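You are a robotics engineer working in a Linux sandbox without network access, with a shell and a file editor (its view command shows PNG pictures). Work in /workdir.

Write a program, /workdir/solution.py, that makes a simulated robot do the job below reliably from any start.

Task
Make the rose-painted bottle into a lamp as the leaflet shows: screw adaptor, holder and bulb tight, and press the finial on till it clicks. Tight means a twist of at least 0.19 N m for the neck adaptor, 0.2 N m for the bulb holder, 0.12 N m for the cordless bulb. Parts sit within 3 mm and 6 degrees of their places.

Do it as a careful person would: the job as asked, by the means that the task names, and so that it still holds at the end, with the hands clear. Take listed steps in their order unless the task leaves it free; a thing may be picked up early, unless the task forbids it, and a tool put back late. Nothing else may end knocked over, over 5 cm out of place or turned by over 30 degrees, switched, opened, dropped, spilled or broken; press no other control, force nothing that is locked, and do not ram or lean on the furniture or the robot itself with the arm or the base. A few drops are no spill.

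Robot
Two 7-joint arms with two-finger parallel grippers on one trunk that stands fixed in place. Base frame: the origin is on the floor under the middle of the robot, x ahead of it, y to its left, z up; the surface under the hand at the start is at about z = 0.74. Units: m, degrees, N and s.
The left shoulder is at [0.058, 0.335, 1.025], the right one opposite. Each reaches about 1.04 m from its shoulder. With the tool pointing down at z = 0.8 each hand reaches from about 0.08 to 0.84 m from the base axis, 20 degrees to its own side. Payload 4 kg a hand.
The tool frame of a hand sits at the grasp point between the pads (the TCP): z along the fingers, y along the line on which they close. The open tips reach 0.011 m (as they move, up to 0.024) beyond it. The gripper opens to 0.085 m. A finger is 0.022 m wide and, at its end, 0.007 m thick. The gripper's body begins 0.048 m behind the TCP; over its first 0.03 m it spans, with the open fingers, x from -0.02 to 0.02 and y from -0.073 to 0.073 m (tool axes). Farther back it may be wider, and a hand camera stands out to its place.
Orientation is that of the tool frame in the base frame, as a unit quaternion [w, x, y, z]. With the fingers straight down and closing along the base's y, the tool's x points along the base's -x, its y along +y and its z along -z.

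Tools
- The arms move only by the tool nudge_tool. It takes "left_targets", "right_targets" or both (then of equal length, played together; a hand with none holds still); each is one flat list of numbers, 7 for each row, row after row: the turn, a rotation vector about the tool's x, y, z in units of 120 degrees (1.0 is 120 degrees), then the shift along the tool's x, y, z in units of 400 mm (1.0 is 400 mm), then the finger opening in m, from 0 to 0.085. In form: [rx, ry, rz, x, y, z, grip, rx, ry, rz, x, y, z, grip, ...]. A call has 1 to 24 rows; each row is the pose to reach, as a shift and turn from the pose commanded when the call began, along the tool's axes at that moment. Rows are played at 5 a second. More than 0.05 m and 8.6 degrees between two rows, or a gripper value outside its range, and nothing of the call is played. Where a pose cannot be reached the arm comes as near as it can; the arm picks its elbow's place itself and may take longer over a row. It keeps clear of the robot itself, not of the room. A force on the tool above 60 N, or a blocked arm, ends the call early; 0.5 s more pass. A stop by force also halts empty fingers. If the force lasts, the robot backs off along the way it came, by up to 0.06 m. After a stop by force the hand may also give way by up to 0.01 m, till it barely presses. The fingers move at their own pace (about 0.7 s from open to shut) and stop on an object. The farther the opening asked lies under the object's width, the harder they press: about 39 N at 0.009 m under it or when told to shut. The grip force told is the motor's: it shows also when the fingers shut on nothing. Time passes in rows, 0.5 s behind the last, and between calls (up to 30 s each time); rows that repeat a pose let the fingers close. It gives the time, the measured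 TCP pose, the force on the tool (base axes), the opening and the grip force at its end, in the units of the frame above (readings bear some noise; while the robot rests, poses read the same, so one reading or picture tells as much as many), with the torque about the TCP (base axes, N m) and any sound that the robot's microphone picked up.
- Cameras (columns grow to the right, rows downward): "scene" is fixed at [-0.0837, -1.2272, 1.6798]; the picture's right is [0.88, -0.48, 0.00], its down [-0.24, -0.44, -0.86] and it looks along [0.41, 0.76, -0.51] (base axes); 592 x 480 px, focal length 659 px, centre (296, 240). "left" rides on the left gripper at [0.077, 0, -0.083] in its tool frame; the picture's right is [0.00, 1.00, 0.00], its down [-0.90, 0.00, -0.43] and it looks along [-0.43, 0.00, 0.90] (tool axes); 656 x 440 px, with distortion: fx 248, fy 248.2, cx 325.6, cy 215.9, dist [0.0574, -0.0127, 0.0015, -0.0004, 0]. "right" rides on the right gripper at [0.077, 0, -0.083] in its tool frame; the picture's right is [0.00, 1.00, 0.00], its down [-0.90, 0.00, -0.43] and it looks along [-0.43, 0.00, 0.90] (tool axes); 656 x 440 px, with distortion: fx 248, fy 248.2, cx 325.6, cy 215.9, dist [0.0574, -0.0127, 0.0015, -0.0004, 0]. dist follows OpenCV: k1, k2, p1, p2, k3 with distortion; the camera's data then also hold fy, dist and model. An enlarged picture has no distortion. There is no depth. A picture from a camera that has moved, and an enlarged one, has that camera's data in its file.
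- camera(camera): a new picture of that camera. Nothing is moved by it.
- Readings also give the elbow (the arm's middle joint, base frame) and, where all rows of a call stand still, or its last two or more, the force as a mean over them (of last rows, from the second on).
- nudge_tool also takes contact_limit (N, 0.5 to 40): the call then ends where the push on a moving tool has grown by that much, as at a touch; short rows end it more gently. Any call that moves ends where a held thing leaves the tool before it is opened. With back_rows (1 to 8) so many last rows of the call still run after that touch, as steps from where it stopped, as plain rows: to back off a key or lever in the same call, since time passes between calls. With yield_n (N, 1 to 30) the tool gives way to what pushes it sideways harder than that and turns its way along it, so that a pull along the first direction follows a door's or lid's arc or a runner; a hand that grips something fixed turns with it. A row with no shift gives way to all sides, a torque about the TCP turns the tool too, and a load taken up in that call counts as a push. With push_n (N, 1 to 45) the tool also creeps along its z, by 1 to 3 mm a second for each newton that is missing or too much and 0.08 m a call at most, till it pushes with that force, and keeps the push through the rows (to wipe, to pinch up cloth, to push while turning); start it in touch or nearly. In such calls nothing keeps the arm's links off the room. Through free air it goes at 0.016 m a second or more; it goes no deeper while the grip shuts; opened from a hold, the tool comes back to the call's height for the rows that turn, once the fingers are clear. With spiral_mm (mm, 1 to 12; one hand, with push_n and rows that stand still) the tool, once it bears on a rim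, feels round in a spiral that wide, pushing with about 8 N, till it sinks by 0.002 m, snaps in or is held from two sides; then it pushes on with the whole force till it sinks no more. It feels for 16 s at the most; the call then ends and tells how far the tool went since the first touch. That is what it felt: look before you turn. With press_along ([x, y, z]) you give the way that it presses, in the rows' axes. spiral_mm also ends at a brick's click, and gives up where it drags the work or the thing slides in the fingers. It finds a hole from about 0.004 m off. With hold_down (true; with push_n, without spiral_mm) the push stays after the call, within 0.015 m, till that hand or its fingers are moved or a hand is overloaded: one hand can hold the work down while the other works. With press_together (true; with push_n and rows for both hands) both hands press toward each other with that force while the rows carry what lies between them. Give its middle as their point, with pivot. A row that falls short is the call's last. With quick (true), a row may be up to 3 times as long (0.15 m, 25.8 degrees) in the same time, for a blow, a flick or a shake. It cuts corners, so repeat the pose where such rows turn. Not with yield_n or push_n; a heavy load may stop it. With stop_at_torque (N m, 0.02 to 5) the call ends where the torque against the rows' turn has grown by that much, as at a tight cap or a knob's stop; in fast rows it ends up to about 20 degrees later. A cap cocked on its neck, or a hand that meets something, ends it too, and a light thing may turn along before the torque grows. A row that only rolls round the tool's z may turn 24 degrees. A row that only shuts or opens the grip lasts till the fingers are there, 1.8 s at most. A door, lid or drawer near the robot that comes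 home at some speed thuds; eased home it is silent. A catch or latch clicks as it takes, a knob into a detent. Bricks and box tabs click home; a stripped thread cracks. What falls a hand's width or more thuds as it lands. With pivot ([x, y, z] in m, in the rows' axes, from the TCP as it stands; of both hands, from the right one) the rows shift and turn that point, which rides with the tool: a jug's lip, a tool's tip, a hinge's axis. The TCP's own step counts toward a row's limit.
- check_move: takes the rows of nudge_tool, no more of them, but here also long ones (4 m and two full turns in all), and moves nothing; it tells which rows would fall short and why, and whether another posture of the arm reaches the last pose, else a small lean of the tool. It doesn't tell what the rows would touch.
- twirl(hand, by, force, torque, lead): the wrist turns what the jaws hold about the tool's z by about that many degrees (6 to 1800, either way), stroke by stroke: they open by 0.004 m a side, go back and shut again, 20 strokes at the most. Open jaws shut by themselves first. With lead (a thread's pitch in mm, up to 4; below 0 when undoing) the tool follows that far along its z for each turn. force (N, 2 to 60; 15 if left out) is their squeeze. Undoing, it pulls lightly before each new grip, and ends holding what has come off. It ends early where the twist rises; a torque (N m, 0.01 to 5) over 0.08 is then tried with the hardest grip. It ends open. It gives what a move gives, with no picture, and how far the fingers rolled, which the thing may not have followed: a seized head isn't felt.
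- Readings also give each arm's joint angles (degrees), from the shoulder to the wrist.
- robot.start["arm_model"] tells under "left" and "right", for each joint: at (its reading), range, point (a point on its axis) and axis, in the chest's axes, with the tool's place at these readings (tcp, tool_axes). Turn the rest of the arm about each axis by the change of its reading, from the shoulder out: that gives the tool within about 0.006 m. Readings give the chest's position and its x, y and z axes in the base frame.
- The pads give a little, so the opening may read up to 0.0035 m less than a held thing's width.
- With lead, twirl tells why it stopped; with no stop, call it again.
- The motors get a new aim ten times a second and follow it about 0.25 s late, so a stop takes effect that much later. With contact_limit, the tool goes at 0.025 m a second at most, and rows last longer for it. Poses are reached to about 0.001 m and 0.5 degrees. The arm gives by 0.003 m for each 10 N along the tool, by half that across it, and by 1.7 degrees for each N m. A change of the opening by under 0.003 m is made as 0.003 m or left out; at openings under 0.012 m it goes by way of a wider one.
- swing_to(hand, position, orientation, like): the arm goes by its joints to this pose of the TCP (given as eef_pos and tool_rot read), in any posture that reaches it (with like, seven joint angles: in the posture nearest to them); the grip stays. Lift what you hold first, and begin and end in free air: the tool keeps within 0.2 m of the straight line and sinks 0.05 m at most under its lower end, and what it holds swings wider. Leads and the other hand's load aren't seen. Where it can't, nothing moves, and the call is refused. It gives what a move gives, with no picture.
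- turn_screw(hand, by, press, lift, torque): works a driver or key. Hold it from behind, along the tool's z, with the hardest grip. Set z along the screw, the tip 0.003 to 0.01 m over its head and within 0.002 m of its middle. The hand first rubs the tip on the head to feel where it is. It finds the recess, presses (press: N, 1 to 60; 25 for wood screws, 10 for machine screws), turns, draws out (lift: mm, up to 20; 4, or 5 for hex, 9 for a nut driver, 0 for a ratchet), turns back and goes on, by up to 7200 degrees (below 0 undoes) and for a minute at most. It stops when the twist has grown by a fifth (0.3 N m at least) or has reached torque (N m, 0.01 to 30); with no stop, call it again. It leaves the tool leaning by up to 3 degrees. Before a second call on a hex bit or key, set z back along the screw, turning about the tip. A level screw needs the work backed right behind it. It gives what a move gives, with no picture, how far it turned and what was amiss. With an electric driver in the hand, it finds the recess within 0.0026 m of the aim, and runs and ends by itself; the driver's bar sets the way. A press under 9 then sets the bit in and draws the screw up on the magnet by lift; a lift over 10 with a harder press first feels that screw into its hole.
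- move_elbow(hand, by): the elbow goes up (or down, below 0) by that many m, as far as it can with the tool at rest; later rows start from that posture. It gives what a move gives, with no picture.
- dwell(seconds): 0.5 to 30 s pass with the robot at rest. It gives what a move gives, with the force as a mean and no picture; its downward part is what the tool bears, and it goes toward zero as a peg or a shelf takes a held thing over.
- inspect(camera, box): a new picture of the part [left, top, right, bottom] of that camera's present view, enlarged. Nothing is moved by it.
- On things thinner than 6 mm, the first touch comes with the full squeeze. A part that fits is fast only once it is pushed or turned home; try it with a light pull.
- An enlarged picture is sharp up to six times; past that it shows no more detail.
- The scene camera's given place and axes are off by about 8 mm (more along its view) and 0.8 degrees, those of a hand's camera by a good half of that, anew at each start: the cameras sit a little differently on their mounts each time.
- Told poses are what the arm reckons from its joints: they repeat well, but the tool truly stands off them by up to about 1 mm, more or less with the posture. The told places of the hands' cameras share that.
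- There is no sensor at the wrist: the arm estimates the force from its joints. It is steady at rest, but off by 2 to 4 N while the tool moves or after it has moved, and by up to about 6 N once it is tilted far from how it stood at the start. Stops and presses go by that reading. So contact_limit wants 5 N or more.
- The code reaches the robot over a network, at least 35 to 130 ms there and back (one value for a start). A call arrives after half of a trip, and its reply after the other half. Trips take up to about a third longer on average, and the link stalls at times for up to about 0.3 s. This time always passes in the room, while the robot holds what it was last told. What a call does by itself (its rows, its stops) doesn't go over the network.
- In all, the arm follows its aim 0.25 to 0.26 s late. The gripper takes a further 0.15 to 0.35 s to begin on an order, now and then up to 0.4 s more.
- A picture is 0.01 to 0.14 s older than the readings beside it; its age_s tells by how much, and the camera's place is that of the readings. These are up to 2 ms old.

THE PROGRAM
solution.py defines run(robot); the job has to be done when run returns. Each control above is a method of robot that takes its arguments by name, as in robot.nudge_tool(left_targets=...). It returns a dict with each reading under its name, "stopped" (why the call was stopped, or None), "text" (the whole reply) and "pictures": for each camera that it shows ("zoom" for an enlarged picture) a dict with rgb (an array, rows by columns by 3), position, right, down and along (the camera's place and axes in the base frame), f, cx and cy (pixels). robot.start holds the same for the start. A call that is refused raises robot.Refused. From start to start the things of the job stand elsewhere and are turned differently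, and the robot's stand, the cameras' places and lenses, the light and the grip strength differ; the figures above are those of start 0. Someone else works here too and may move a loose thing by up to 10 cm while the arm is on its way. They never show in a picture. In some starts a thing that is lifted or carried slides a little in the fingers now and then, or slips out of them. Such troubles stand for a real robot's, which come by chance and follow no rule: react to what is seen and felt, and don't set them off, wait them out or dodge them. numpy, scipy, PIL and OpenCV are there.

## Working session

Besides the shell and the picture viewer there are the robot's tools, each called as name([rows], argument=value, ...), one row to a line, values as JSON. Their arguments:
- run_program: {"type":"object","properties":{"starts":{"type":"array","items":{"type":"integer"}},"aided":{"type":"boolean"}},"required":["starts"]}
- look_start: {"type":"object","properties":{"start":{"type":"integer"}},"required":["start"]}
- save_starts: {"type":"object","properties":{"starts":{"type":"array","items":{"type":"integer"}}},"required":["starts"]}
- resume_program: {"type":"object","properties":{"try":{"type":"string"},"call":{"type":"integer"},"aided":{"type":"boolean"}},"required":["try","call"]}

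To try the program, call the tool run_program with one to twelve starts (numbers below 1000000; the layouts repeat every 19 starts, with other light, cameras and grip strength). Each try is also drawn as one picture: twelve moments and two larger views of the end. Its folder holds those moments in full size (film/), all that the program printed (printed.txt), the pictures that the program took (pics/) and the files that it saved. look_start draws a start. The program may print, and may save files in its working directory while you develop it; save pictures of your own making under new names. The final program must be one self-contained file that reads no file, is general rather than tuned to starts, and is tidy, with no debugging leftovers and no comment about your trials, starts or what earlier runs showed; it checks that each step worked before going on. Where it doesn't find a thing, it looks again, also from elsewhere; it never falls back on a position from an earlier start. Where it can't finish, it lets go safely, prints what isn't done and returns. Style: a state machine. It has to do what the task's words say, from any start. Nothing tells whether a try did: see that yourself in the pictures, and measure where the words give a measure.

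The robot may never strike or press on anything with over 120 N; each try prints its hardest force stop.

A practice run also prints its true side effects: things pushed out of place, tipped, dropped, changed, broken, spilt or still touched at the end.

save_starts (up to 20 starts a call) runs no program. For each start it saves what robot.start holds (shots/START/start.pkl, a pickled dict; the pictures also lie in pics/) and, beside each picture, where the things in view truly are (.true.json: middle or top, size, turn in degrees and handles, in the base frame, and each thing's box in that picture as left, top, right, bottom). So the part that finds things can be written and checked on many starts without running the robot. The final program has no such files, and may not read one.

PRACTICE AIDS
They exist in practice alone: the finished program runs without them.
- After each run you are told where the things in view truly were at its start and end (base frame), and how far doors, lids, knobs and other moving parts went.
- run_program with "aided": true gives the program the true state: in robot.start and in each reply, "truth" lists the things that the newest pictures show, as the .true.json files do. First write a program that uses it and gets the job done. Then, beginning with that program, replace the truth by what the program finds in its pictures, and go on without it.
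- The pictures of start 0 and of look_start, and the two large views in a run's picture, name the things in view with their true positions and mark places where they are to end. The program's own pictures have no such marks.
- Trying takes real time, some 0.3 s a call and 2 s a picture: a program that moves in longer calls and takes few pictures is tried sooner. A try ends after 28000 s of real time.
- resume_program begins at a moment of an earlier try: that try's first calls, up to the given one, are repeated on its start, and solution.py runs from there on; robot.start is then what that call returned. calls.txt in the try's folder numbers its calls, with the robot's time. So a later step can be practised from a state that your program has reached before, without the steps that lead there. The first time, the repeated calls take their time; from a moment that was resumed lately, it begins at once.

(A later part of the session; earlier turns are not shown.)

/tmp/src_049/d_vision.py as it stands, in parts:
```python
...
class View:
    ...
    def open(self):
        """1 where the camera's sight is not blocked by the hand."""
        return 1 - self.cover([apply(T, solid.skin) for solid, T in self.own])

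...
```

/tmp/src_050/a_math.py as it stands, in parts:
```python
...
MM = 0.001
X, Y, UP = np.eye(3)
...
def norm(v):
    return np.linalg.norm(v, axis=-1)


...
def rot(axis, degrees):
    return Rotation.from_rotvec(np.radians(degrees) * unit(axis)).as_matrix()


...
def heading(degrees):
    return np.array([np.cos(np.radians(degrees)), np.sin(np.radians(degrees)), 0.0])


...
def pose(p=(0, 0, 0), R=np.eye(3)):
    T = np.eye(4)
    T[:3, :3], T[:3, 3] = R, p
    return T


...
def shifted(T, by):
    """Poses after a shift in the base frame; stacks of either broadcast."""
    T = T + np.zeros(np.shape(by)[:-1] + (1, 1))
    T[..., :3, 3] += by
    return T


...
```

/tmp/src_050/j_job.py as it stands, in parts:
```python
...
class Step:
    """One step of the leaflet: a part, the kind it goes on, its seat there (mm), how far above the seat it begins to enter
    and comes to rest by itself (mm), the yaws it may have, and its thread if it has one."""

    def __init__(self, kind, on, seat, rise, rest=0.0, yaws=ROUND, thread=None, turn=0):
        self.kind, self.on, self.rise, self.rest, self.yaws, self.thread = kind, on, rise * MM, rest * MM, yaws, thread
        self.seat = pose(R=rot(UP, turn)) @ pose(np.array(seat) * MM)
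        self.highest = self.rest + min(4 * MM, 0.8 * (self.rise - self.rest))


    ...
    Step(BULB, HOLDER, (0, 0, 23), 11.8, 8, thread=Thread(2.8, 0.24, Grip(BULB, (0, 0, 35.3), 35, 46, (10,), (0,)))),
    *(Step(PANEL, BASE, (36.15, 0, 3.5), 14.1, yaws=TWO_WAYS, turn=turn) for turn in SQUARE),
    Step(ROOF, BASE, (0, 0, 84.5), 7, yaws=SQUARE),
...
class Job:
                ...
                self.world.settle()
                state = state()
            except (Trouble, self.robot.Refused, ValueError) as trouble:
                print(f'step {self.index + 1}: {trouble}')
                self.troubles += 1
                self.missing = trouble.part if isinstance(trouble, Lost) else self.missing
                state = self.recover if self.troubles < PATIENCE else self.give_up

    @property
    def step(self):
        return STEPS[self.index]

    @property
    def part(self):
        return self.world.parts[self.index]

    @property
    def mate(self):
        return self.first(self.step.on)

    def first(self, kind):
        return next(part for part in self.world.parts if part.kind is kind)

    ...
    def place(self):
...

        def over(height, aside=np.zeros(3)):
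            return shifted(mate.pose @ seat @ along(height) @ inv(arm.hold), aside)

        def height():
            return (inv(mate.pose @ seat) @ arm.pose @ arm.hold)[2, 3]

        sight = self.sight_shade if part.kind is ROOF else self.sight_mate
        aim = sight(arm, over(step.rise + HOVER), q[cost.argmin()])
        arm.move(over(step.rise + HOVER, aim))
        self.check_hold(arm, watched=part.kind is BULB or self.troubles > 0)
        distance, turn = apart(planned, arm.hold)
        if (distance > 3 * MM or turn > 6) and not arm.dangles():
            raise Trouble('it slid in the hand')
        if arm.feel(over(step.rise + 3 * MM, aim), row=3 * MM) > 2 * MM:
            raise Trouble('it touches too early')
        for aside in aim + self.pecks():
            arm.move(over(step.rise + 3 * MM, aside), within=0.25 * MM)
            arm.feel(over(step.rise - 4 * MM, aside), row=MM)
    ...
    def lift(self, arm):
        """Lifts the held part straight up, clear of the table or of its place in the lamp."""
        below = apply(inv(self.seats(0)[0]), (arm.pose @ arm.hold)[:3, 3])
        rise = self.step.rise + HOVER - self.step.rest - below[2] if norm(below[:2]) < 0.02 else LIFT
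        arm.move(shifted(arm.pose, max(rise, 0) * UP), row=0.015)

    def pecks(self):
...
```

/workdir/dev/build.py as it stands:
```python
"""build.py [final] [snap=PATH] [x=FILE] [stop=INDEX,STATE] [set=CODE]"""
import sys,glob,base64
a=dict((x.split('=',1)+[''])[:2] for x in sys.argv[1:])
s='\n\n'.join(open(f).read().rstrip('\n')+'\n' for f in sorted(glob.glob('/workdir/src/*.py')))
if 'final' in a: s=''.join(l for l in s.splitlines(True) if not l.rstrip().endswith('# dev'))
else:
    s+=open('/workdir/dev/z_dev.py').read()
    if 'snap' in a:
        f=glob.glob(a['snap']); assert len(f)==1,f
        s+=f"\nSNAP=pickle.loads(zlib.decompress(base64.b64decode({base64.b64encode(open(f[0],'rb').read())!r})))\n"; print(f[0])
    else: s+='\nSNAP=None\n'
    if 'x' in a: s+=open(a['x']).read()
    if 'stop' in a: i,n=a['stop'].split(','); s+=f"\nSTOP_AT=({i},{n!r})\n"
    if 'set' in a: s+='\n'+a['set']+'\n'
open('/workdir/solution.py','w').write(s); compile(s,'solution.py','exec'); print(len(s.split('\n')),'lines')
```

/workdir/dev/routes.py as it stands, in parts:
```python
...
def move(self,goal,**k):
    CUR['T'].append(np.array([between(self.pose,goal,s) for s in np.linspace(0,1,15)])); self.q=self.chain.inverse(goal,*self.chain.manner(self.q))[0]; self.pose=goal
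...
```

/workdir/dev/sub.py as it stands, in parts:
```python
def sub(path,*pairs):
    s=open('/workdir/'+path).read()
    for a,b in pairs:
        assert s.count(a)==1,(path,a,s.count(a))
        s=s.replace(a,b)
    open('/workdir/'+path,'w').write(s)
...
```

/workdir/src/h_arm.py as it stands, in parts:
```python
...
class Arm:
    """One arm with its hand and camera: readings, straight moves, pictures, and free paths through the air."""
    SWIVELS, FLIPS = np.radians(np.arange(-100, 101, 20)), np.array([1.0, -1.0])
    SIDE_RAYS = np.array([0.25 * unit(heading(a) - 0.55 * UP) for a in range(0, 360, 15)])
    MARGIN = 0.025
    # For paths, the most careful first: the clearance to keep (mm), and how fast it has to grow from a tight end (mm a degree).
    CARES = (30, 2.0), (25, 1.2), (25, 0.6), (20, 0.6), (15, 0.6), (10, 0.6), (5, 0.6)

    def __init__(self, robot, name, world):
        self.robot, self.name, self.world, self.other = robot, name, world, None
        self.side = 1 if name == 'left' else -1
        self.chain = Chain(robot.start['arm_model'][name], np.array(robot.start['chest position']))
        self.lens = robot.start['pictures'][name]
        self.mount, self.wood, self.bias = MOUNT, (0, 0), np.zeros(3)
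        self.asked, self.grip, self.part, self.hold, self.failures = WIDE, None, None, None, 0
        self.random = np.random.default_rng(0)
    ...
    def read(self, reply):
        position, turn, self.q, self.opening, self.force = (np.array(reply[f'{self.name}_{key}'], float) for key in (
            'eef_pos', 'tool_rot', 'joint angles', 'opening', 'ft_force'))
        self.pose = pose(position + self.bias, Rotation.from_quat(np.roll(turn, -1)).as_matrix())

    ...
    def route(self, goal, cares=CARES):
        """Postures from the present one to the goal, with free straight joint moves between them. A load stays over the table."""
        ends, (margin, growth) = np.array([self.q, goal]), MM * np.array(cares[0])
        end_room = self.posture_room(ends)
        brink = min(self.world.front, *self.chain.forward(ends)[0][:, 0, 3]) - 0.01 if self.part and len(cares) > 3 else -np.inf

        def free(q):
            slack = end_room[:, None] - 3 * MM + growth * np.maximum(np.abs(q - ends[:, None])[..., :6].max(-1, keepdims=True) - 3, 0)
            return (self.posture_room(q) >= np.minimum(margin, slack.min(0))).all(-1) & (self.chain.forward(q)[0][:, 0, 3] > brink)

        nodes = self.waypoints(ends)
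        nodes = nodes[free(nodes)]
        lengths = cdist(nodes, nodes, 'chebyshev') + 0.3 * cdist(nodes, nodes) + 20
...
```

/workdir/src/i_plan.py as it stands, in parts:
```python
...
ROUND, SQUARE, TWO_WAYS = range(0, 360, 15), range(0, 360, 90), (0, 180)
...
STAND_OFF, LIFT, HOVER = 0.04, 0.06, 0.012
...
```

```bash
cd /workdir && python - <<'EOF'
exec(open('dev/sub.py').read())
sub('src/j_job.py',
('''    and comes to rest by itself (mm), the yaws it may have, and its thread if it has one."""

    def __init__(self, kind, on, seat, rise, rest=0.0, yaws=ROUND, thread=None, turn=0):
        self.kind, self.on, self.rise, self.rest, self.yaws, self.thread = kind, on, rise * MM, rest * MM, yaws, thread
        self.seat = pose(R=rot(UP, turn)) @ pose(np.array(seat) * MM)
''','''    and comes to rest by itself (mm), the yaws it may have, its thread if it has one, and how far outward (mm) it waits."""

    def __init__(self, kind, on, seat, rise, rest=0.0, yaws=ROUND, thread=None, turn=0, berth=0):
        self.kind, self.on, self.rise, self.rest, self.yaws, self.thread = kind, on, rise * MM, rest * MM, yaws, thread
        self.seat, self.berth = pose(R=rot(UP, turn)) @ pose(np.array(seat) * MM), berth * MM * heading(turn)
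'''),
("14.1, yaws=TWO_WAYS, turn=turn)","14.1, yaws=TWO_WAYS, turn=turn, berth=15)"),
('''    def first(self, kind):''','''    @property
    def berth(self):
        """The shift from over the seat to where the part of this step waits, clear of its neighbours."""
        return self.mate.pose[:3, :3] @ self.step.berth

    def first(self, kind):'''),
('''        aim = sight(arm, over(step.rise + HOVER), q[cost.argmin()])
        arm.move(over(step.rise + HOVER, aim))
''','''        aim = sight(arm, over(step.rise + HOVER, self.berth), q[cost.argmin()])
        arm.move(over(step.rise + HOVER, aim + self.berth))
'''),
('''        rise = self.step.rise + HOVER - self.step.rest - below[2] if norm(below[:2]) < 0.02 else LIFT
        arm.move(shifted(arm.pose, max(rise, 0) * UP), row=0.015)
''','''        at_lamp = norm(below[:2]) < 0.02
        rise = self.step.rise + HOVER - self.step.rest - below[2] if at_lamp else LIFT
        arm.move(shifted(arm.pose, max(rise, 0) * UP), row=0.015)
        if at_lamp and self.berth.any():
            arm.move(shifted(arm.pose, self.berth))
'''))
EOF
OMP_NUM_THREADS=1 timeout 500 python dev/hops.py src panel | tail -12
```

```text
start207/s0665_12 panel base 14.8 legs [ 8.  19.4 14.8] [ 60. -60.   0.] [  0. -30.  30.]
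start115/s0737_12 panel base 14.8 legs [48.   9.7  9.7] [ 60. -60.   0.] [-30. -30.  30.]
start101/s0587_10 panel base 14.8 legs [10.  14.8 14.8] [ 60. -30.  30.] [0. 0. 0.]
start110/s0712_12 panel base 14.8 legs [10.5 18.3 14.8] [ 60. -60.   0.] [30. 30. 30.]
start113/s0642_12 panel base 14.8 legs [10.6 14.7 14.8] [-30.  -0.  60.] [-30. -60.   0.]
start115/s0618_9 panel base 14.8 legs [11.3 14.8 14.8] [ 60. -60.  60.] [0. 0. 0.]
start112/s0501_9 panel base 14.8 legs [16.2 13.6 14.8] [ 60. -30.  30.] [-0. -0. -0.]
start105/s0645_12 panel base 14.8 legs [48.  14.1 14.1] [-60. -60.   0.] [ 30. -30.  30.]
start112/s0586_11 panel base 14.8 legs [14.1 15.8 14.8] [60. 30. 30.] [ 30. -30.   0.]
start115/s0660_10 panel base 14.8 legs [19.  19.9 14.8] [ -0. -60.  60.] [-30. -30.  -0.]
start109/s0696_12 panel base 14.8 legs [48.  24.2 14.8] [ 60. -60.  -0.] [30.  0. 30.]
panel 113 least [ 2.7  8.4 14.8] base [14.8 14.8 14.8]
```

```bash
cd /workdir && python - <<'EOF'
exec(open('dev/sub.py').read())
sub('src/h_arm.py',
("""    # For paths, the most careful first: the clearance to keep (mm), and how fast it has to grow from a tight end (mm a degree).
    CARES = (30, 2.0), (25, 1.2), (25, 0.6), (20, 0.6), (15, 0.6), (10, 0.6), (5, 0.6)
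""","""    # Rules for paths, the most careful first (mm): the clearance to keep, how much it has to grow for each degree away from
    # a tight end, and how far a load may swing out over the board's front edge.
    CARES = (30, 2.0, 10), (25, 1.2, 10), (25, 0.6, 40), (20, 0.6, 100), (15, 0.6, 300), (10, 0.6, 300), (5, 0.6, 300)
"""),
("with free straight joint moves between them. A load stays over the table.","with free straight joint moves between them; if need be, with less care."),
("ends, (margin, growth) = ","ends, (margin, growth, overhang) = "),
("- 0.01 if self.part and len(cares) > 3 else -np.inf","- overhang if self.part else -np.inf"))
EOF
sed -n '/    def waypoints/,/    def pieces/p' src/h_arm.py; python dev/build.py; awk 'length>140' src/*.py
```

```text
    def waypoints(self, ends):
        """Postures for a path: its two ends, some drawn back from them, and some in between."""
        nodes, limits = [ends], (self.chain.low + 5, self.chain.high - 5)
        for q in ends:
            T = self.chain.forward(q)[0]
            retreats = (np.zeros(3), -0.08 * T[:3, 2], 0.1 * unit(flat(self.chain.shoulder - T[:3, 3])))
            rises = np.array([h * UP + back for h in (0, 0.05, 0.12, 0.25) for back in retreats][1:])
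            raised, room = self.chain.inverse(shifted(T, rises), *self.chain.manner(q))
            near = self.random.choice([q, *raised[room > 2]], 40) + 8 * self.random.normal(size=(40, 7))
            nodes += [raised[room > 2], near.clip(*limits)]
        spread = np.array([25, 20, 20, 20, 25, 25, 25]) * self.random.normal(size=(150, 7)) * self.random.uniform(0.5, 1.8, (150, 1))
        between_ends = ends[0] + self.random.uniform(0, 1, (150, 1)) * (ends[1] - ends[0]) + spread - (0, 12, 0, 0, 0, 0, 0)
        return np.concatenate(nodes + [between_ends.clip(*limits)])

    def route(self, goal, cares=CARES):
        """Postures from the present one to the goal, with free straight joint moves between them; if need be, with less care."""
        ends, (margin, growth, overhang) = np.array([self.q, goal]), MM * np.array(cares[0])
        end_room = self.posture_room(ends)
        brink = min(self.world.front, *self.chain.forward(ends)[0][:, 0, 3]) - overhang if self.part else -np.inf

        def free(q):
            slack = end_room[:, None] - 3 * MM + growth * np.maximum(np.abs(q - ends[:, None])[..., :6].max(-1, keepdims=True) - 3, 0)
            return (self.posture_room(q) >= np.minimum(margin, slack.min(0))).all(-1) & (self.chain.forward(q)[0][:, 0, 3] > brink)

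        nodes = self.waypoints(ends)
        nodes = nodes[free(nodes)]
        lengths = cdist(nodes, nodes, 'chebyshev') + 0.3 * cdist(nodes, nodes) + 20
        checked = set()
        for _ in range(400):
            before = dijkstra(lengths, indices=0, return_predecessors=True)[1]
            if before[1] < 0:
                break
            path = [1]
            while path[0]:
                path.insert(0, before[path[0]])
            for a, b in zip(path, path[1:]):
                count = 2 + int(np.abs(nodes[a] - nodes[b]).max() / 2)
                if (a, b) not in checked and not free(np.linspace(nodes[a], nodes[b], count)).all():
                    lengths[a, b] = lengths[b, a] = np.inf
                    break
                checked.add((a, b))
            else:
                return nodes[path]
        if len(cares) == 1:
            raise self.failure('finds no free way')
        return self.route(goal, cares[1:])

    def pieces(self, start, end):
2180 lines
```

run_program(starts=[212,213,214,215,216,217,218,226,229,220,223,224], aided=false)

```text
start 212: the program ran to its end; ended at 1525 s after 866 calls; force stops 0; side effects: none; picture: runs/053_start212/film.png
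truly, at the start (base frame, m): lamp foot middle [0.485, 0.045, 0.763], turned -90.0 degrees; lamp bottle middle [0.6, 0.084, 0.824], turned -68.0 degrees; brass dish middle [0.552, -0.101, 0.753], turned 144.0 degrees; wooden bead middle [0.316, 0.098, 0.747], turned 80.0 degrees; wooden bead middle [0.363, -0.004, 0.755], turned -31.0 degrees; wooden bead middle [0.402, 0.104, 0.755], turned 178.0 degrees; shade base middle [0.54, 0.197, 0.758], turned -78.0 degrees; shade panel middle [0.431, -0.265, 0.796], turned -90.0 degrees; shade panel middle [0.467, -0.265, 0.796], turned -90.0 degrees; shade panel middle [0.503, -0.265, 0.796], turned -90.0 degrees; shade panel middle [0.539, -0.265, 0.796], turned -90.0 degrees; shade roof middle [0.515, 0.35, 0.769], turned -90.0 degrees; neck adaptor middle [0.346, -0.227, 0.762], turned -173.0 degrees; bulb holder middle [0.574, -0.025, 0.766], turned 177.0 degrees; cordless bulb middle [0.602, -0.285, 0.762], turned -146.0 degrees; finial middle [0.385, 0.299, 0.759], turned 67.0 degrees
truly, at the end (base frame, m): lamp foot middle [0.486, 0.045, 0.763], turned -90.0 degrees; lamp bottle middle [0.487, 0.045, 0.836], turned -52.0 degrees; brass dish middle [0.487, 0.045, 0.92], turned 126.0 degrees; wooden bead middle [0.487, 0.045, 0.957], turned 28.0 degrees; wooden bead middle [0.487, 0.045, 0.944], turned -91.0 degrees; wooden bead middle [0.487, 0.046, 0.931], turned 127.0 degrees; shade base middle [0.486, 0.046, 0.972], turned -106.0 degrees; shade panel middle [0.521, 0.037, 1.011], turned -106.0 degrees; shade panel middle [0.496, 0.082, 1.011], turned 164.0 degrees; shade panel middle [0.45, 0.057, 1.011], turned 74.0 degrees; shade panel middle [0.477, 0.012, 1.011], turned -16.0 degrees; shade roof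 middle [0.487, 0.047, 1.069], turned -16.0 degrees; neck adaptor middle [0.487, 0.045, 0.938], turned 87.0 degrees; bulb holder middle [0.487, 0.046, 0.984], turned -127.0 degrees; cordless bulb middle [0.487, 0.046, 1.015], turned -82.0 degrees; finial middle [0.487, 0.047, 1.094], turned 82.0 degrees
[95 139s] step 2: it slid in the hand
[361 563s] step 8: the bulb holder is not where it was
[609 1175s] step 11: it does not enter
[623 1190s] step 11: it slid in the hand
[759 1368s] step 14: it slid in the hand
[860 1525s] END index 14 real 2906 wait 2757 pics 154

start 213: the program ran to its end; ended at 1447 s after 799 calls; force stops 0; side effects: none; picture: runs/053_start213/film.png
truly, at the start (base frame, m): lamp foot middle [0.528, 0.041, 0.763], turned -32.0 degrees; lamp bottle middle [0.615, 0.199, 0.824], turned 74.0 degrees; brass dish middle [0.627, -0.279, 0.753], turned -5.0 degrees; wooden bead middle [0.333, 0.247, 0.752], turned -51.0 degrees; wooden bead middle [0.645, -0.012, 0.752], turned 158.0 degrees; wooden bead middle [0.353, 0.304, 0.755], turned 68.0 degrees; shade base middle [0.354, 0.14, 0.758], turned 149.0 degrees; shade panel middle [0.434, -0.265, 0.796], turned -90.0 degrees; shade panel middle [0.47, -0.265, 0.796], turned -90.0 degrees; shade panel middle [0.506, -0.265, 0.796], turned -90.0 degrees; shade panel middle [0.542, -0.265, 0.796], turned -90.0 degrees; shade roof middle [0.52, 0.35, 0.769], turned -90.0 degrees; neck adaptor middle [0.425, -0.167, 0.762], turned 159.0 degrees; bulb holder middle [0.573, -0.132, 0.766], turned 32.0 degrees; cordless bulb middle [0.356, -0.201, 0.762], turned -71.0 degrees; finial middle [0.383, 0.382, 0.759], turned 64.0 degrees
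truly, at the end (base frame, m): lamp foot middle [0.528, 0.04, 0.763], turned -32.0 degrees; lamp bottle middle [0.528, 0.04, 0.836], turned 45.0 degrees; brass dish middle [0.528, 0.04, 0.92], turned 21.0 degrees; wooden bead middle [0.528, 0.04, 0.957], turned -102.0 degrees; wooden bead middle [0.528, 0.041, 0.944], turned 162.0 degrees; wooden bead middle [0.528, 0.041, 0.931], turned 80.0 degrees; shade base middle [0.528, 0.04, 0.972], turned 76.0 degrees; shade panel middle [0.536, 0.077, 1.011], turned 166.0 degrees; shade panel middle [0.492, 0.049, 1.011], turned 76.0 degrees; shade panel middle [0.519, 0.006, 1.011], turned 166.0 degrees; shade roof middle [0.528, 0.041, 1.069], turned -104.0 degrees; neck adaptor middle [0.528, 0.04, 0.938], turned 81.0 degrees; bulb holder middle [0.528, 0.04, 0.984], turned -10.0 degrees; finial middle [0.528, 0.041, 1.094], turned 85.0 degrees; tea towel middle [0.416, -0.481, 0.759], its own corners [[0.417, -0.432, 0.741], [0.495, -0.577, 0.742], [0.459, -0.56, 0.772], [0.311, -0.374, 0.741]], 24% lying open
[670 1281s] step 14: the roof is not where it was
[795 1447s] END index 14 real 2768 wait 2587 pics 141

start 214: the program ran to its end; ended at 1368 s after 784 calls; force stops 0; side effects: none; picture: runs/053_start214/film.png
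truly, at the start (base frame, m): lamp foot middle [0.331, 0.035, 0.763], turned -41.0 degrees; lamp bottle middle [0.535, 0.202, 0.824], turned -81.0 degrees; brass dish middle [0.575, -0.075, 0.752], turned 87.0 degrees; wooden bead middle [0.373, 0.292, 0.755], turned 5.0 degrees; wooden bead middle [0.559, -0.194, 0.755], turned -70.0 degrees; wooden bead middle [0.323, 0.369, 0.755], turned 116.0 degrees; shade base middle [0.421, 0.206, 0.758], turned 75.0 degrees; shade panel middle [0.362, -0.27, 0.796], turned -91.0 degrees; shade panel middle [0.398, -0.27, 0.796], turned -91.0 degrees; shade panel middle [0.434, -0.271, 0.796], turned -91.0 degrees; shade panel middle [0.47, -0.272, 0.796], turned -91.0 degrees; shade roof middle [0.458, 0.344, 0.769], turned -91.0 degrees; neck adaptor middle [0.511, -0.151, 0.762], turned -86.0 degrees; bulb holder middle [0.475, -0.05, 0.766], turned -29.0 degrees; cordless bulb middle [0.526, -0.314, 0.76], turned -124.0 degrees; finial middle [0.483, 0.085, 0.759], turned -93.0 degrees
truly, at the end (base frame, m): lamp foot middle [0.331, 0.035, 0.763], turned -40.0 degrees; lamp bottle middle [0.331, 0.034, 0.836], turned -134.0 degrees; brass dish middle [0.332, 0.035, 0.92], turned 97.0 degrees; wooden bead middle [0.332, 0.034, 0.957], turned -31.0 degrees; wooden bead middle [0.332, 0.035, 0.944], turned -54.0 degrees; wooden bead middle [0.332, 0.034, 0.931], turned 144.0 degrees; shade base middle [0.332, 0.035, 0.972], turned 52.0 degrees; shade panel middle [0.355, 0.065, 1.011], turned 142.0 degrees; shade panel middle [0.302, 0.057, 1.011], turned -128.0 degrees; shade panel middle [0.31, 0.005, 1.011], turned -38.0 degrees; shade panel middle [0.36, 0.013, 1.011], turned -128.0 degrees; shade roof middle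 [0.331, 0.035, 1.069], turned -128.0 degrees; neck adaptor middle [0.331, 0.034, 0.938], turned -10.0 degrees; bulb holder middle [0.331, 0.034, 0.984], turned -39.0 degrees; finial middle [0.331, 0.035, 1.094], turned 91.0 degrees; tea towel middle [0.366, -0.481, 0.759], its own corners [[0.367, -0.431, 0.741], [0.445, -0.577, 0.742], [0.41, -0.56, 0.772], [0.261, -0.374, 0.741]], 24% lying open
[154 296s] step 3: the dish is not where it was
[781 1368s] END index 14 real 2705 wait 2554 pics 140

start 215: the program ran to its end; ended at 1431 s after 792 calls; force stops 0; side effects: none; picture: runs/053_start215/film.png
truly, at the start (base frame, m): lamp foot middle [0.385, 0.045, 0.763], turned -90.0 degrees; lamp bottle middle [0.52, 0.057, 0.824], turned -40.0 degrees; brass dish middle [0.466, -0.18, 0.753], turned 120.0 degrees; wooden bead middle [0.223, 0.17, 0.749], turned -67.0 degrees; wooden bead middle [0.387, -0.133, 0.755], turned -173.0 degrees; wooden bead middle [0.448, 0.375, 0.755], turned -161.0 degrees; shade base middle [0.26, 0.081, 0.758], turned -78.0 degrees; shade panel middle [0.331, -0.265, 0.796], turned -90.0 degrees; shade panel middle [0.367, -0.265, 0.796], turned -90.0 degrees; shade panel middle [0.403, -0.265, 0.796], turned -90.0 degrees; shade panel middle [0.439, -0.265, 0.796], turned -90.0 degrees; shade roof middle [0.38, 0.283, 0.769], turned 150.0 degrees; neck adaptor middle [0.542, -0.063, 0.758], turned 44.0 degrees; bulb holder middle [0.27, -0.213, 0.766], turned -55.0 degrees; cordless bulb middle [0.31, -0.117, 0.762], turned 58.0 degrees; finial middle [0.397, 0.175, 0.759], turned 72.0 degrees
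truly, at the end (base frame, m): lamp foot middle [0.385, 0.045, 0.763], turned -90.0 degrees; lamp bottle middle [0.384, 0.046, 0.836], turned -52.0 degrees; brass dish middle [0.385, 0.046, 0.92], turned 142.0 degrees; wooden bead middle [0.385, 0.045, 0.944], turned 172.0 degrees; wooden bead middle [0.385, 0.045, 0.931], turned 142.0 degrees; shade base middle [0.385, 0.045, 0.972], turned -93.0 degrees; shade panel middle [0.421, 0.044, 1.011], turned -93.0 degrees; shade panel middle [0.387, 0.082, 1.011], turned -3.0 degrees; shade panel middle [0.349, 0.046, 1.011], turned -93.0 degrees; shade panel middle [0.383, 0.008, 1.011], turned -3.0 degrees; shade roof middle [0.385, 0.045, 1.069], turned 87.0 degrees; neck adaptor middle [0.384, 0.046, 0.938], turned 102.0 degrees; bulb holder middle [0.384, 0.046, 0.984], turned -124.0 degrees; cordless bulb middle [0.384, 0.046, 1.014], turned 48.0 degrees; finial middle [0.385, 0.045, 1.094], turned 78.0 degrees; tea towel middle [0.316, -0.481, 0.759], its own corners [[0.317, -0.431, 0.741], [0.395, -0.577, 0.742], [0.36, -0.56, 0.772], [0.211, -0.374, 0.741]], 24% lying open
[792 1431s] END index 14 real 2715 wait 2555 pics 138

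start 216: the program ran to its end; ended at 1474 s after 783 calls; force stops 0; side effects: none; picture: runs/053_start216/film.png
truly, at the start (base frame, m): lamp foot middle [0.384, 0.044, 0.763], turned -90.0 degrees; lamp bottle middle [0.52, 0.076, 0.824], turned -46.0 degrees; brass dish middle [0.532, -0.187, 0.753], turned -52.0 degrees; wooden bead middle [0.286, 0.118, 0.755], turned -42.0 degrees; wooden bead middle [0.396, -0.083, 0.755], turned 139.0 degrees; wooden bead middle [0.28, 0.187, 0.755], turned -170.0 degrees; shade base middle [0.245, 0.342, 0.758], turned 59.0 degrees; shade panel middle [0.332, -0.266, 0.796], turned -90.0 degrees; shade panel middle [0.368, -0.266, 0.796], turned -90.0 degrees; shade panel middle [0.404, -0.266, 0.796], turned -90.0 degrees; shade panel middle [0.44, -0.266, 0.796], turned -90.0 degrees; shade roof middle [0.412, 0.349, 0.769], turned -90.0 degrees; neck adaptor middle [0.549, -0.267, 0.752], turned -6.0 degrees; bulb holder middle [0.28, -0.26, 0.766], turned 62.0 degrees; cordless bulb middle [0.44, -0.133, 0.762], turned 46.0 degrees; finial middle [0.437, 0.271, 0.759], turned -133.0 degrees
truly, at the end (base frame, m): lamp foot middle [0.383, 0.043, 0.763], turned -90.0 degrees; lamp bottle middle [0.383, 0.043, 0.836], turned -59.0 degrees; brass dish middle [0.382, 0.043, 0.92], turned -18.0 degrees; wooden bead middle [0.383, 0.043, 0.931], turned -41.0 degrees; wooden bead middle [0.382, 0.043, 0.944], turned 157.0 degrees; wooden bead middle [0.383, 0.042, 0.957], turned 141.0 degrees; shade base middle [0.383, 0.042, 0.972], turned 72.0 degrees; shade panel middle [0.394, 0.077, 1.011], turned -18.0 degrees; shade panel middle [0.348, 0.053, 1.011], turned -108.0 degrees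; shade panel middle [0.371, 0.007, 1.011], turned -18.0 degrees; shade panel middle [0.417, 0.031, 1.011], turned -108.0 degrees; shade roof middle [0.383, 0.043, 1.069], turned -108.0 degrees; neck adaptor middle [0.383, 0.043, 0.938], turned 60.0 degrees; cordless bulb middle [0.383, 0.043, 1.014], turned -87.0 degrees; finial middle [0.383, 0.043, 1.094], turned 71.0 degrees; tea towel middle [0.316, -0.481, 0.759], its own corners [[0.317, -0.431, 0.741], [0.395, -0.577, 0.742], [0.36, -0.56, 0.772], [0.211, -0.374, 0.741]], 24% lying open
[780 1474s] END index 14 real 2775 wait 2622 pics 134

start 217: the program ran to its end; ended at 1554 s after 869 calls; force stops 0; side effects: none; picture: runs/053_start217/film.png
truly, at the start (base frame, m): lamp foot middle [0.591, -0.026, 0.763], turned -107.0 degrees; lamp bottle middle [0.757, 0.045, 0.824], turned -49.0 degrees; brass dish middle [0.796, -0.166, 0.75], turned 20.0 degrees; wooden bead middle [0.551, 0.274, 0.755], turned -66.0 degrees; wooden bead middle [0.753, -0.255, 0.755], turned 178.0 degrees; wooden bead middle [0.55, 0.22, 0.755], turned -104.0 degrees; shade base middle [0.616, 0.146, 0.758], turned 2.0 degrees; shade panel middle [0.581, -0.315, 0.796], turned -90.0 degrees; shade panel middle [0.617, -0.315, 0.796], turned -90.0 degrees; shade panel middle [0.653, -0.315, 0.796], turned -90.0 degrees; shade panel middle [0.689, -0.315, 0.796], turned -90.0 degrees; shade roof middle [0.665, 0.3, 0.769], turned -90.0 degrees; neck adaptor middle [0.54, -0.182, 0.762], turned -97.0 degrees; bulb holder middle [0.599, -0.163, 0.766], turned 116.0 degrees; cordless bulb middle [0.731, -0.379, 0.753], turned -173.0 degrees; finial middle [0.467, 0.065, 0.75], turned 157.0 degrees
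truly, at the end (base frame, m): lamp foot middle [0.591, -0.026, 0.763], turned -107.0 degrees; lamp bottle middle [0.59, -0.026, 0.836], turned -92.0 degrees; brass dish middle [0.591, -0.025, 0.92], turned 20.0 degrees; wooden bead middle [0.59, -0.026, 0.957], turned -115.0 degrees; wooden bead middle [0.591, -0.026, 0.944], turned -154.0 degrees; wooden bead middle [0.591, -0.026, 0.931], turned -100.0 degrees; shade base middle [0.59, -0.026, 0.972], turned 12.0 degrees; shade panel middle [0.627, -0.019, 1.011], turned -78.0 degrees; shade panel middle [0.583, 0.009, 1.011], turned -168.0 degrees; shade panel middle [0.554, -0.034, 1.011], turned 102.0 degrees; shade panel middle [0.597, -0.062, 1.011], turned -168.0 degrees; shade roof middle [0.591, -0.026, 1.069], turned -78.0 degrees; neck adaptor middle [0.59, -0.026, 0.938], turned 162.0 degrees; bulb holder middle [0.59, -0.026, 0.984], turned 64.0 degrees; finial middle [0.591, -0.026, 1.094], turned 96.0 degrees
[324 544s] step 7: it is not seen in the hand
[338 564s] step 7: it is not seen in the hand
[352 582s] step 7: it is not seen in the hand
[365 600s] step 7: it is not seen in the hand
[379 618s] step 7: it is not seen in the hand
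[393 641s] step 7: the shade base is not where it was
[867 1554s] END index 14 real 2785 wait 2625 pics 161

start 218: the program ran to its end; ended at 1727 s after 922 calls; force stops 0; side effects: none; picture: runs/053_start218/film.png
truly, at the start (base frame, m): lamp foot middle [0.63, 0.034, 0.763], turned 77.0 degrees; lamp bottle middle [0.79, 0.258, 0.769], turned -89.0 degrees; brass dish middle [0.65, -0.223, 0.753], turned 68.0 degrees; wooden bead middle [0.593, 0.133, 0.755], turned -40.0 degrees; wooden bead middle [0.391, -0.243, 0.755], turned 140.0 degrees; wooden bead middle [0.412, 0.063, 0.755], turned -40.0 degrees; shade base middle [0.432, 0.384, 0.758], turned -83.0 degrees; shade panel middle [0.481, -0.265, 0.796], turned -90.0 degrees; shade panel middle [0.517, -0.265, 0.796], turned -90.0 degrees; shade panel middle [0.553, -0.265, 0.796], turned -90.0 degrees; shade panel middle [0.589, -0.265, 0.796], turned -90.0 degrees; shade roof middle [0.565, 0.35, 0.769], turned -90.0 degrees; neck adaptor middle [0.436, -0.066, 0.762], turned 73.0 degrees; bulb holder middle [0.459, -0.19, 0.766], turned -95.0 degrees; cordless bulb middle [0.502, -0.105, 0.762], turned 112.0 degrees; finial middle [0.444, 0.203, 0.759], turned 33.0 degrees
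truly, at the end (base frame, m): lamp foot middle [0.63, 0.035, 0.763], turned 77.0 degrees; lamp bottle middle [0.631, 0.034, 0.836], turned -166.0 degrees; brass dish middle [0.631, 0.034, 0.92], turned 82.0 degrees; wooden bead middle [0.631, 0.034, 0.957], turned 32.0 degrees; wooden bead middle [0.631, 0.034, 0.944], turned 142.0 degrees; wooden bead middle [0.631, 0.034, 0.931], turned -72.0 degrees; shade base middle [0.631, 0.035, 0.972], turned 57.0 degrees; shade panel middle [0.6, 0.054, 1.011], turned -123.0 degrees; shade panel middle [0.611, 0.005, 1.011], turned -32.0 degrees; shade panel middle [0.661, 0.015, 1.011], turned -123.0 degrees; shade panel middle [0.651, 0.065, 1.011], turned -33.0 degrees; shade roof middle [0.631, 0.035, 1.069], turned -122.0 degrees; neck adaptor middle [0.631, 0.034, 0.938], turned -91.0 degrees; bulb holder middle [0.631, 0.034, 0.984], turned 136.0 degrees; cordless bulb middle [0.631, 0.034, 1.014], turned 168.0 degrees; finial middle [0.631, 0.035, 1.094], turned 78.0 degrees
[374 615s] step 8: the bulb holder is not where it was
[501 978s] step 9: it slid in the hand
[514 996s] step 9: it slid in the hand
[563 1100s] step 9: the bulb is not where it was
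[654 1374s] step 10: it slid in the hand
[917 1727s] END index 14 real 3102 wait 2873 pics 162

start 226: the program ran to its end; ended at 1458 s after 796 calls; force stops 0; side effects: none; picture: runs/053_start226/film.png
truly, at the start (base frame, m): lamp foot middle [0.435, -0.055, 0.763], turned -90.0 degrees; lamp bottle middle [0.578, 0.121, 0.824], turned -25.0 degrees; brass dish middle [0.581, -0.251, 0.753], turned 130.0 degrees; wooden bead middle [0.339, 0.014, 0.755], turned 63.0 degrees; wooden bead middle [0.525, -0.364, 0.755], turned -54.0 degrees; wooden bead middle [0.342, 0.28, 0.755], turned -130.0 degrees; shade base middle [0.44, 0.146, 0.758], turned -5.0 degrees; shade panel middle [0.381, -0.365, 0.796], turned -90.0 degrees; shade panel middle [0.417, -0.365, 0.796], turned -90.0 degrees; shade panel middle [0.453, -0.365, 0.796], turned -90.0 degrees; shade panel middle [0.489, -0.365, 0.796], turned -90.0 degrees; shade roof middle [0.465, 0.25, 0.769], turned -90.0 degrees; neck adaptor middle [0.576, -0.148, 0.756], turned -63.0 degrees; bulb holder middle [0.308, -0.118, 0.766], turned 30.0 degrees; cordless bulb middle [0.47, -0.156, 0.762], turned 90.0 degrees; finial middle [0.295, 0.132, 0.759], turned 90.0 degrees
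truly, at the end (base frame, m): lamp foot middle [0.434, -0.056, 0.763], turned -90.0 degrees; lamp bottle middle [0.435, -0.056, 0.836], turned -67.0 degrees; brass dish middle [0.434, -0.057, 0.92], turned -141.0 degrees; wooden bead middle [0.435, -0.057, 0.931], turned 39.0 degrees; wooden bead middle [0.434, -0.057, 0.944], turned -6.0 degrees; wooden bead middle [0.436, -0.056, 0.957], turned 164.0 degrees; shade base middle [0.436, -0.057, 0.972], turned 0.0 degrees; shade panel middle [0.435, -0.021, 1.011], turned 0.0 degrees; shade panel middle [0.401, -0.056, 1.011], turned -90.0 degrees; shade panel middle [0.437, -0.093, 1.011], turned 0.0 degrees; shade panel middle [0.473, -0.056, 1.011], turned -90.0 degrees; shade roof middle [0.437, -0.057, 1.069], turned -90.0 degrees; neck adaptor middle [0.435, -0.056, 0.938], turned -101.0 degrees; bulb holder middle [0.435, -0.056, 0.984], turned 17.0 degrees; cordless bulb middle [0.435, -0.056, 1.015], turned 163.0 degrees; finial middle [0.437, -0.057, 1.094], turned -99.0 degrees
[357 582s] step 8: the bulb holder is not where it was
[795 1458s] END index 14 real 2826 wait 2686 pics 138

start 229: the program ran to its end; ended at 1374 s after 769 calls; force stops 0; side effects: none; picture: runs/053_start229/film.png
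truly, at the start (base frame, m): lamp foot middle [0.436, -0.058, 0.763], turned 81.0 degrees; lamp bottle middle [0.615, 0.251, 0.824], turned -33.0 degrees; brass dish middle [0.591, -0.343, 0.753], turned -116.0 degrees; wooden bead middle [0.356, 0.17, 0.755], turned -144.0 degrees; wooden bead middle [0.539, -0.268, 0.755], turned 15.0 degrees; wooden bead middle [0.319, -0.043, 0.747], turned 47.0 degrees; shade base middle [0.549, 0.138, 0.758], turned 109.0 degrees; shade panel middle [0.431, -0.365, 0.796], turned -90.0 degrees; shade panel middle [0.467, -0.365, 0.796], turned -90.0 degrees; shade panel middle [0.503, -0.365, 0.796], turned -90.0 degrees; shade panel middle [0.539, -0.365, 0.796], turned -90.0 degrees; shade roof middle [0.422, 0.282, 0.769], turned 36.0 degrees; neck adaptor middle [0.352, -0.268, 0.756], turned -101.0 degrees; bulb holder middle [0.587, -0.118, 0.766], turned 81.0 degrees; cordless bulb middle [0.52, -0.501, 0.753], turned 68.0 degrees; finial middle [0.458, 0.043, 0.759], turned 135.0 degrees
truly, at the end (base frame, m): lamp foot middle [0.437, -0.058, 0.763], turned 81.0 degrees; lamp bottle middle [0.437, -0.059, 0.836], turned -106.0 degrees; brass dish middle [0.437, -0.059, 0.92], turned -81.0 degrees; wooden bead middle [0.437, -0.059, 0.957], turned -145.0 degrees; wooden bead middle [0.436, -0.06, 0.944], turned 22.0 degrees; wooden bead middle [0.437, -0.059, 0.931], turned 59.0 degrees; shade base middle [0.436, -0.059, 0.972], turned 104.0 degrees; shade panel middle [0.471, -0.051, 1.011], turned -76.0 degrees; shade panel middle [0.427, -0.024, 1.011], turned 14.0 degrees; shade panel middle [0.399, -0.068, 1.011], turned -76.0 degrees; shade panel middle [0.444, -0.096, 1.011], turned 14.0 degrees; shade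 roof middle [0.435, -0.058, 1.069], turned 14.0 degrees; neck adaptor middle [0.437, -0.059, 0.938], turned 117.0 degrees; bulb holder middle [0.437, -0.059, 0.984], turned 99.0 degrees; finial middle [0.435, -0.058, 1.094], turned -57.0 degrees; tea towel middle [0.416, -0.581, 0.759], its own corners [[0.417, -0.531, 0.741], [0.495, -0.677, 0.742], [0.46, -0.66, 0.772], [0.311, -0.474, 0.741]], 24% lying open
[766 1374s] END index 14 real 2842 wait 2693 pics 134

start 220: the program ran to its end; ended at 1502 s after 874 calls; force stops 0; side effects: none; picture: runs/053_start220/film.png
truly, at the start (base frame, m): lamp foot middle [0.487, 0.094, 0.763], turned 116.0 degrees; lamp bottle middle [0.517, 0.284, 0.824], turned -81.0 degrees; brass dish middle [0.438, -0.021, 0.753], turned 34.0 degrees; wooden bead middle [0.349, 0.266, 0.755], turned -164.0 degrees; wooden bead middle [0.486, -0.145, 0.755], turned 114.0 degrees; wooden bead middle [0.27, 0.131, 0.747], turned -21.0 degrees; shade base middle [0.423, 0.285, 0.758], turned -90.0 degrees; shade panel middle [0.381, -0.215, 0.796], turned -90.0 degrees; shade panel middle [0.417, -0.215, 0.796], turned -90.0 degrees; shade panel middle [0.453, -0.215, 0.796], turned -90.0 degrees; shade panel middle [0.489, -0.215, 0.796], turned -90.0 degrees; shade roof middle [0.435, 0.414, 0.769], turned -141.0 degrees; neck adaptor middle [0.55, -0.214, 0.762], turned -6.0 degrees; bulb holder middle [0.536, -0.047, 0.766], turned -142.0 degrees; cordless bulb middle [0.375, -0.039, 0.762], turned 7.0 degrees; finial middle [0.368, 0.139, 0.759], turned -39.0 degrees
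truly, at the end (base frame, m): lamp foot middle [0.489, 0.094, 0.763], turned 116.0 degrees; lamp bottle middle [0.49, 0.094, 0.836], turned -115.0 degrees; brass dish middle [0.49, 0.094, 0.92], turned -9.0 degrees; wooden bead middle [0.49, 0.094, 0.931], turned 159.0 degrees; wooden bead middle [0.49, 0.094, 0.944], turned -158.0 degrees; wooden bead middle [0.49, 0.094, 0.957], turned -23.0 degrees; shade base middle [0.49, 0.094, 0.972], turned -92.0 degrees; shade panel middle [0.526, 0.092, 1.011], turned -92.0 degrees; shade panel middle [0.491, 0.13, 1.011], turned -2.0 degrees; shade panel middle [0.454, 0.095, 1.011], turned -91.0 degrees; shade panel middle [0.489, 0.058, 1.011], turned -2.0 degrees; shade roof middle [0.49, 0.094, 1.069], turned 178.0 degrees; neck adaptor middle [0.49, 0.094, 0.938], turned -65.0 degrees; bulb holder middle [0.49, 0.094, 0.984], turned 156.0 degrees; cordless bulb middle [0.49, 0.094, 1.014], turned -102.0 degrees; finial middle [0.49, 0.094, 1.094], turned -63.0 degrees
[102 148s] step 2: it does not enter
[258 443s] step 5: the grasp missed
[267 452s] step 5: the white bead is not where it was
[694 1250s] step 13: it slid in the hand
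[784 1367s] step 15: it slipped out of the hand
[871 1502s] END index 14 real 2804 wait 2646 pics 157

start 223: the program ran to its end; ended at 1385 s after 801 calls; force stops 0; side effects: none; picture: runs/053_start223/film.png
truly, at the start (base frame, m): lamp foot middle [0.336, -0.052, 0.763], turned 104.0 degrees; lamp bottle middle [0.569, 0.179, 0.824], turned 93.0 degrees; brass dish middle [0.51, -0.25, 0.753], turned -70.0 degrees; wooden bead middle [0.543, -0.046, 0.755], turned 60.0 degrees; wooden bead middle [0.393, -0.288, 0.755], turned 165.0 degrees; wooden bead middle [0.467, 0.03, 0.755], turned -164.0 degrees; shade base middle [0.305, 0.289, 0.758], turned -15.0 degrees; shade panel middle [0.381, -0.365, 0.796], turned -90.0 degrees; shade panel middle [0.417, -0.365, 0.796], turned -90.0 degrees; shade panel middle [0.453, -0.365, 0.796], turned -90.0 degrees; shade panel middle [0.489, -0.365, 0.796], turned -90.0 degrees; shade roof middle [0.42, 0.277, 0.769], turned -80.0 degrees; neck adaptor middle [0.564, -0.357, 0.762], turned 13.0 degrees; bulb holder middle [0.456, -0.166, 0.766], turned -99.0 degrees; cordless bulb middle [0.314, -0.329, 0.762], turned 178.0 degrees; finial middle [0.35, 0.155, 0.759], turned 29.0 degrees
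truly, at the end (base frame, m): lamp foot middle [0.336, -0.052, 0.763], turned 104.0 degrees; lamp bottle middle [0.336, -0.052, 0.836], turned 51.0 degrees; brass dish middle [0.335, -0.052, 0.92], turned -22.0 degrees; wooden bead middle [0.336, -0.052, 0.931], turned 103.0 degrees; wooden bead middle [0.336, -0.053, 0.957], turned -130.0 degrees; shade base middle [0.336, -0.051, 0.972], turned -76.0 degrees; shade panel middle [0.371, -0.042, 1.011], turned -76.0 degrees; shade panel middle [0.327, -0.014, 1.011], turned 14.0 degrees; shade panel middle [0.3, -0.06, 1.011], turned -76.0 degrees; shade panel middle [0.345, -0.086, 1.011], turned 14.0 degrees; shade roof middle [0.336, -0.051, 1.069], turned -76.0 degrees; neck adaptor middle [0.336, -0.052, 0.938], turned -32.0 degrees; bulb holder middle [0.336, -0.052, 0.984], turned -67.0 degrees; cordless bulb middle [0.336, -0.052, 1.015], turned 83.0 degrees; finial middle [0.336, -0.051, 1.094], turned 68.0 degrees; tea towel middle [0.366, -0.581, 0.759], its own corners [[0.367, -0.531, 0.741], [0.445, -0.677, 0.742], [0.41, -0.66, 0.772], [0.261, -0.474, 0.741]], 24% lying open
[796 1385s] END index 14 real 2777 wait 2625 pics 138

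start 224: the program ran to its end; ended at 1643 s after 950 calls; force stops 0; side effects: none; picture: runs/053_start224/film.png
truly, at the start (base frame, m): lamp foot middle [0.267, 0.068, 0.763], turned -61.0 degrees; lamp bottle middle [0.508, 0.192, 0.824], turned 137.0 degrees; brass dish middle [0.251, -0.097, 0.753], turned 28.0 degrees; wooden bead middle [0.277, 0.425, 0.755], turned 7.0 degrees; wooden bead middle [0.294, -0.254, 0.755], turned -31.0 degrees; wooden bead middle [0.229, 0.371, 0.752], turned -71.0 degrees; shade base middle [0.394, 0.256, 0.758], turned 26.0 degrees; shade panel middle [0.331, -0.215, 0.796], turned -90.0 degrees; shade panel middle [0.367, -0.215, 0.796], turned -90.0 degrees; shade panel middle [0.403, -0.215, 0.796], turned -90.0 degrees; shade panel middle [0.439, -0.215, 0.796], turned -90.0 degrees; shade roof middle [0.361, 0.404, 0.769], turned 10.0 degrees; neck adaptor middle [0.508, -0.022, 0.762], turned 59.0 degrees; bulb holder middle [0.508, 0.038, 0.766], turned 83.0 degrees; cordless bulb middle [0.44, -0.023, 0.762], turned -22.0 degrees; finial middle [0.402, 0.163, 0.759], turned -180.0 degrees
truly, at the end (base frame, m): lamp foot middle [0.267, 0.068, 0.763], turned -61.0 degrees; lamp bottle middle [0.268, 0.068, 0.836], turned 90.0 degrees; brass dish middle [0.268, 0.068, 0.92], turned -3.0 degrees; wooden bead middle [0.268, 0.068, 0.931], turned 53.0 degrees; wooden bead middle [0.268, 0.068, 0.957], turned -40.0 degrees; shade base middle [0.268, 0.068, 0.972], turned -3.0 degrees; shade panel middle [0.269, 0.105, 1.011], turned 177.0 degrees; shade panel middle [0.232, 0.069, 1.011], turned -93.0 degrees; shade panel middle [0.265, 0.031, 1.011], turned -3.0 degrees; shade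 roof middle [0.269, 0.068, 1.069], turned -93.0 degrees; neck adaptor middle [0.268, 0.068, 0.938], turned 61.0 degrees; bulb holder middle [0.268, 0.068, 0.984], turned 100.0 degrees; cordless bulb middle [0.268, 0.068, 1.014], turned -64.0 degrees; finial middle [0.269, 0.068, 1.094], turned 50.0 degrees; tea towel middle [0.316, -0.431, 0.759], its own corners [[0.317, -0.381, 0.741], [0.395, -0.527, 0.742], [0.36, -0.51, 0.772], [0.211, -0.324, 0.741]], 24% lying open; pink t-shirt middle [0.589, -0.431, 0.772], its own corners (two of the hem, then the upper outer ends) [[0.501, -0.438, 0.742], [0.574, -0.426, 0.741], [0.634, -0.529, 0.741], [0.53, -0.355, 0.741]], the middle of its top edge [0.676, -0.454, 0.742], 21% lying open
[451 834s] step 9: it slid in the hand
[542 1077s] step 10: it slid in the hand
[641 1201s] step 12: it does not go home
[665 1238s] step 12: it does not go home
[685 1264s] step 12: it slid in the hand
[783 1386s] step 14: it slipped out of the hand
[950 1643s] END index 14 real 3074 wait 2897 pics 167
```

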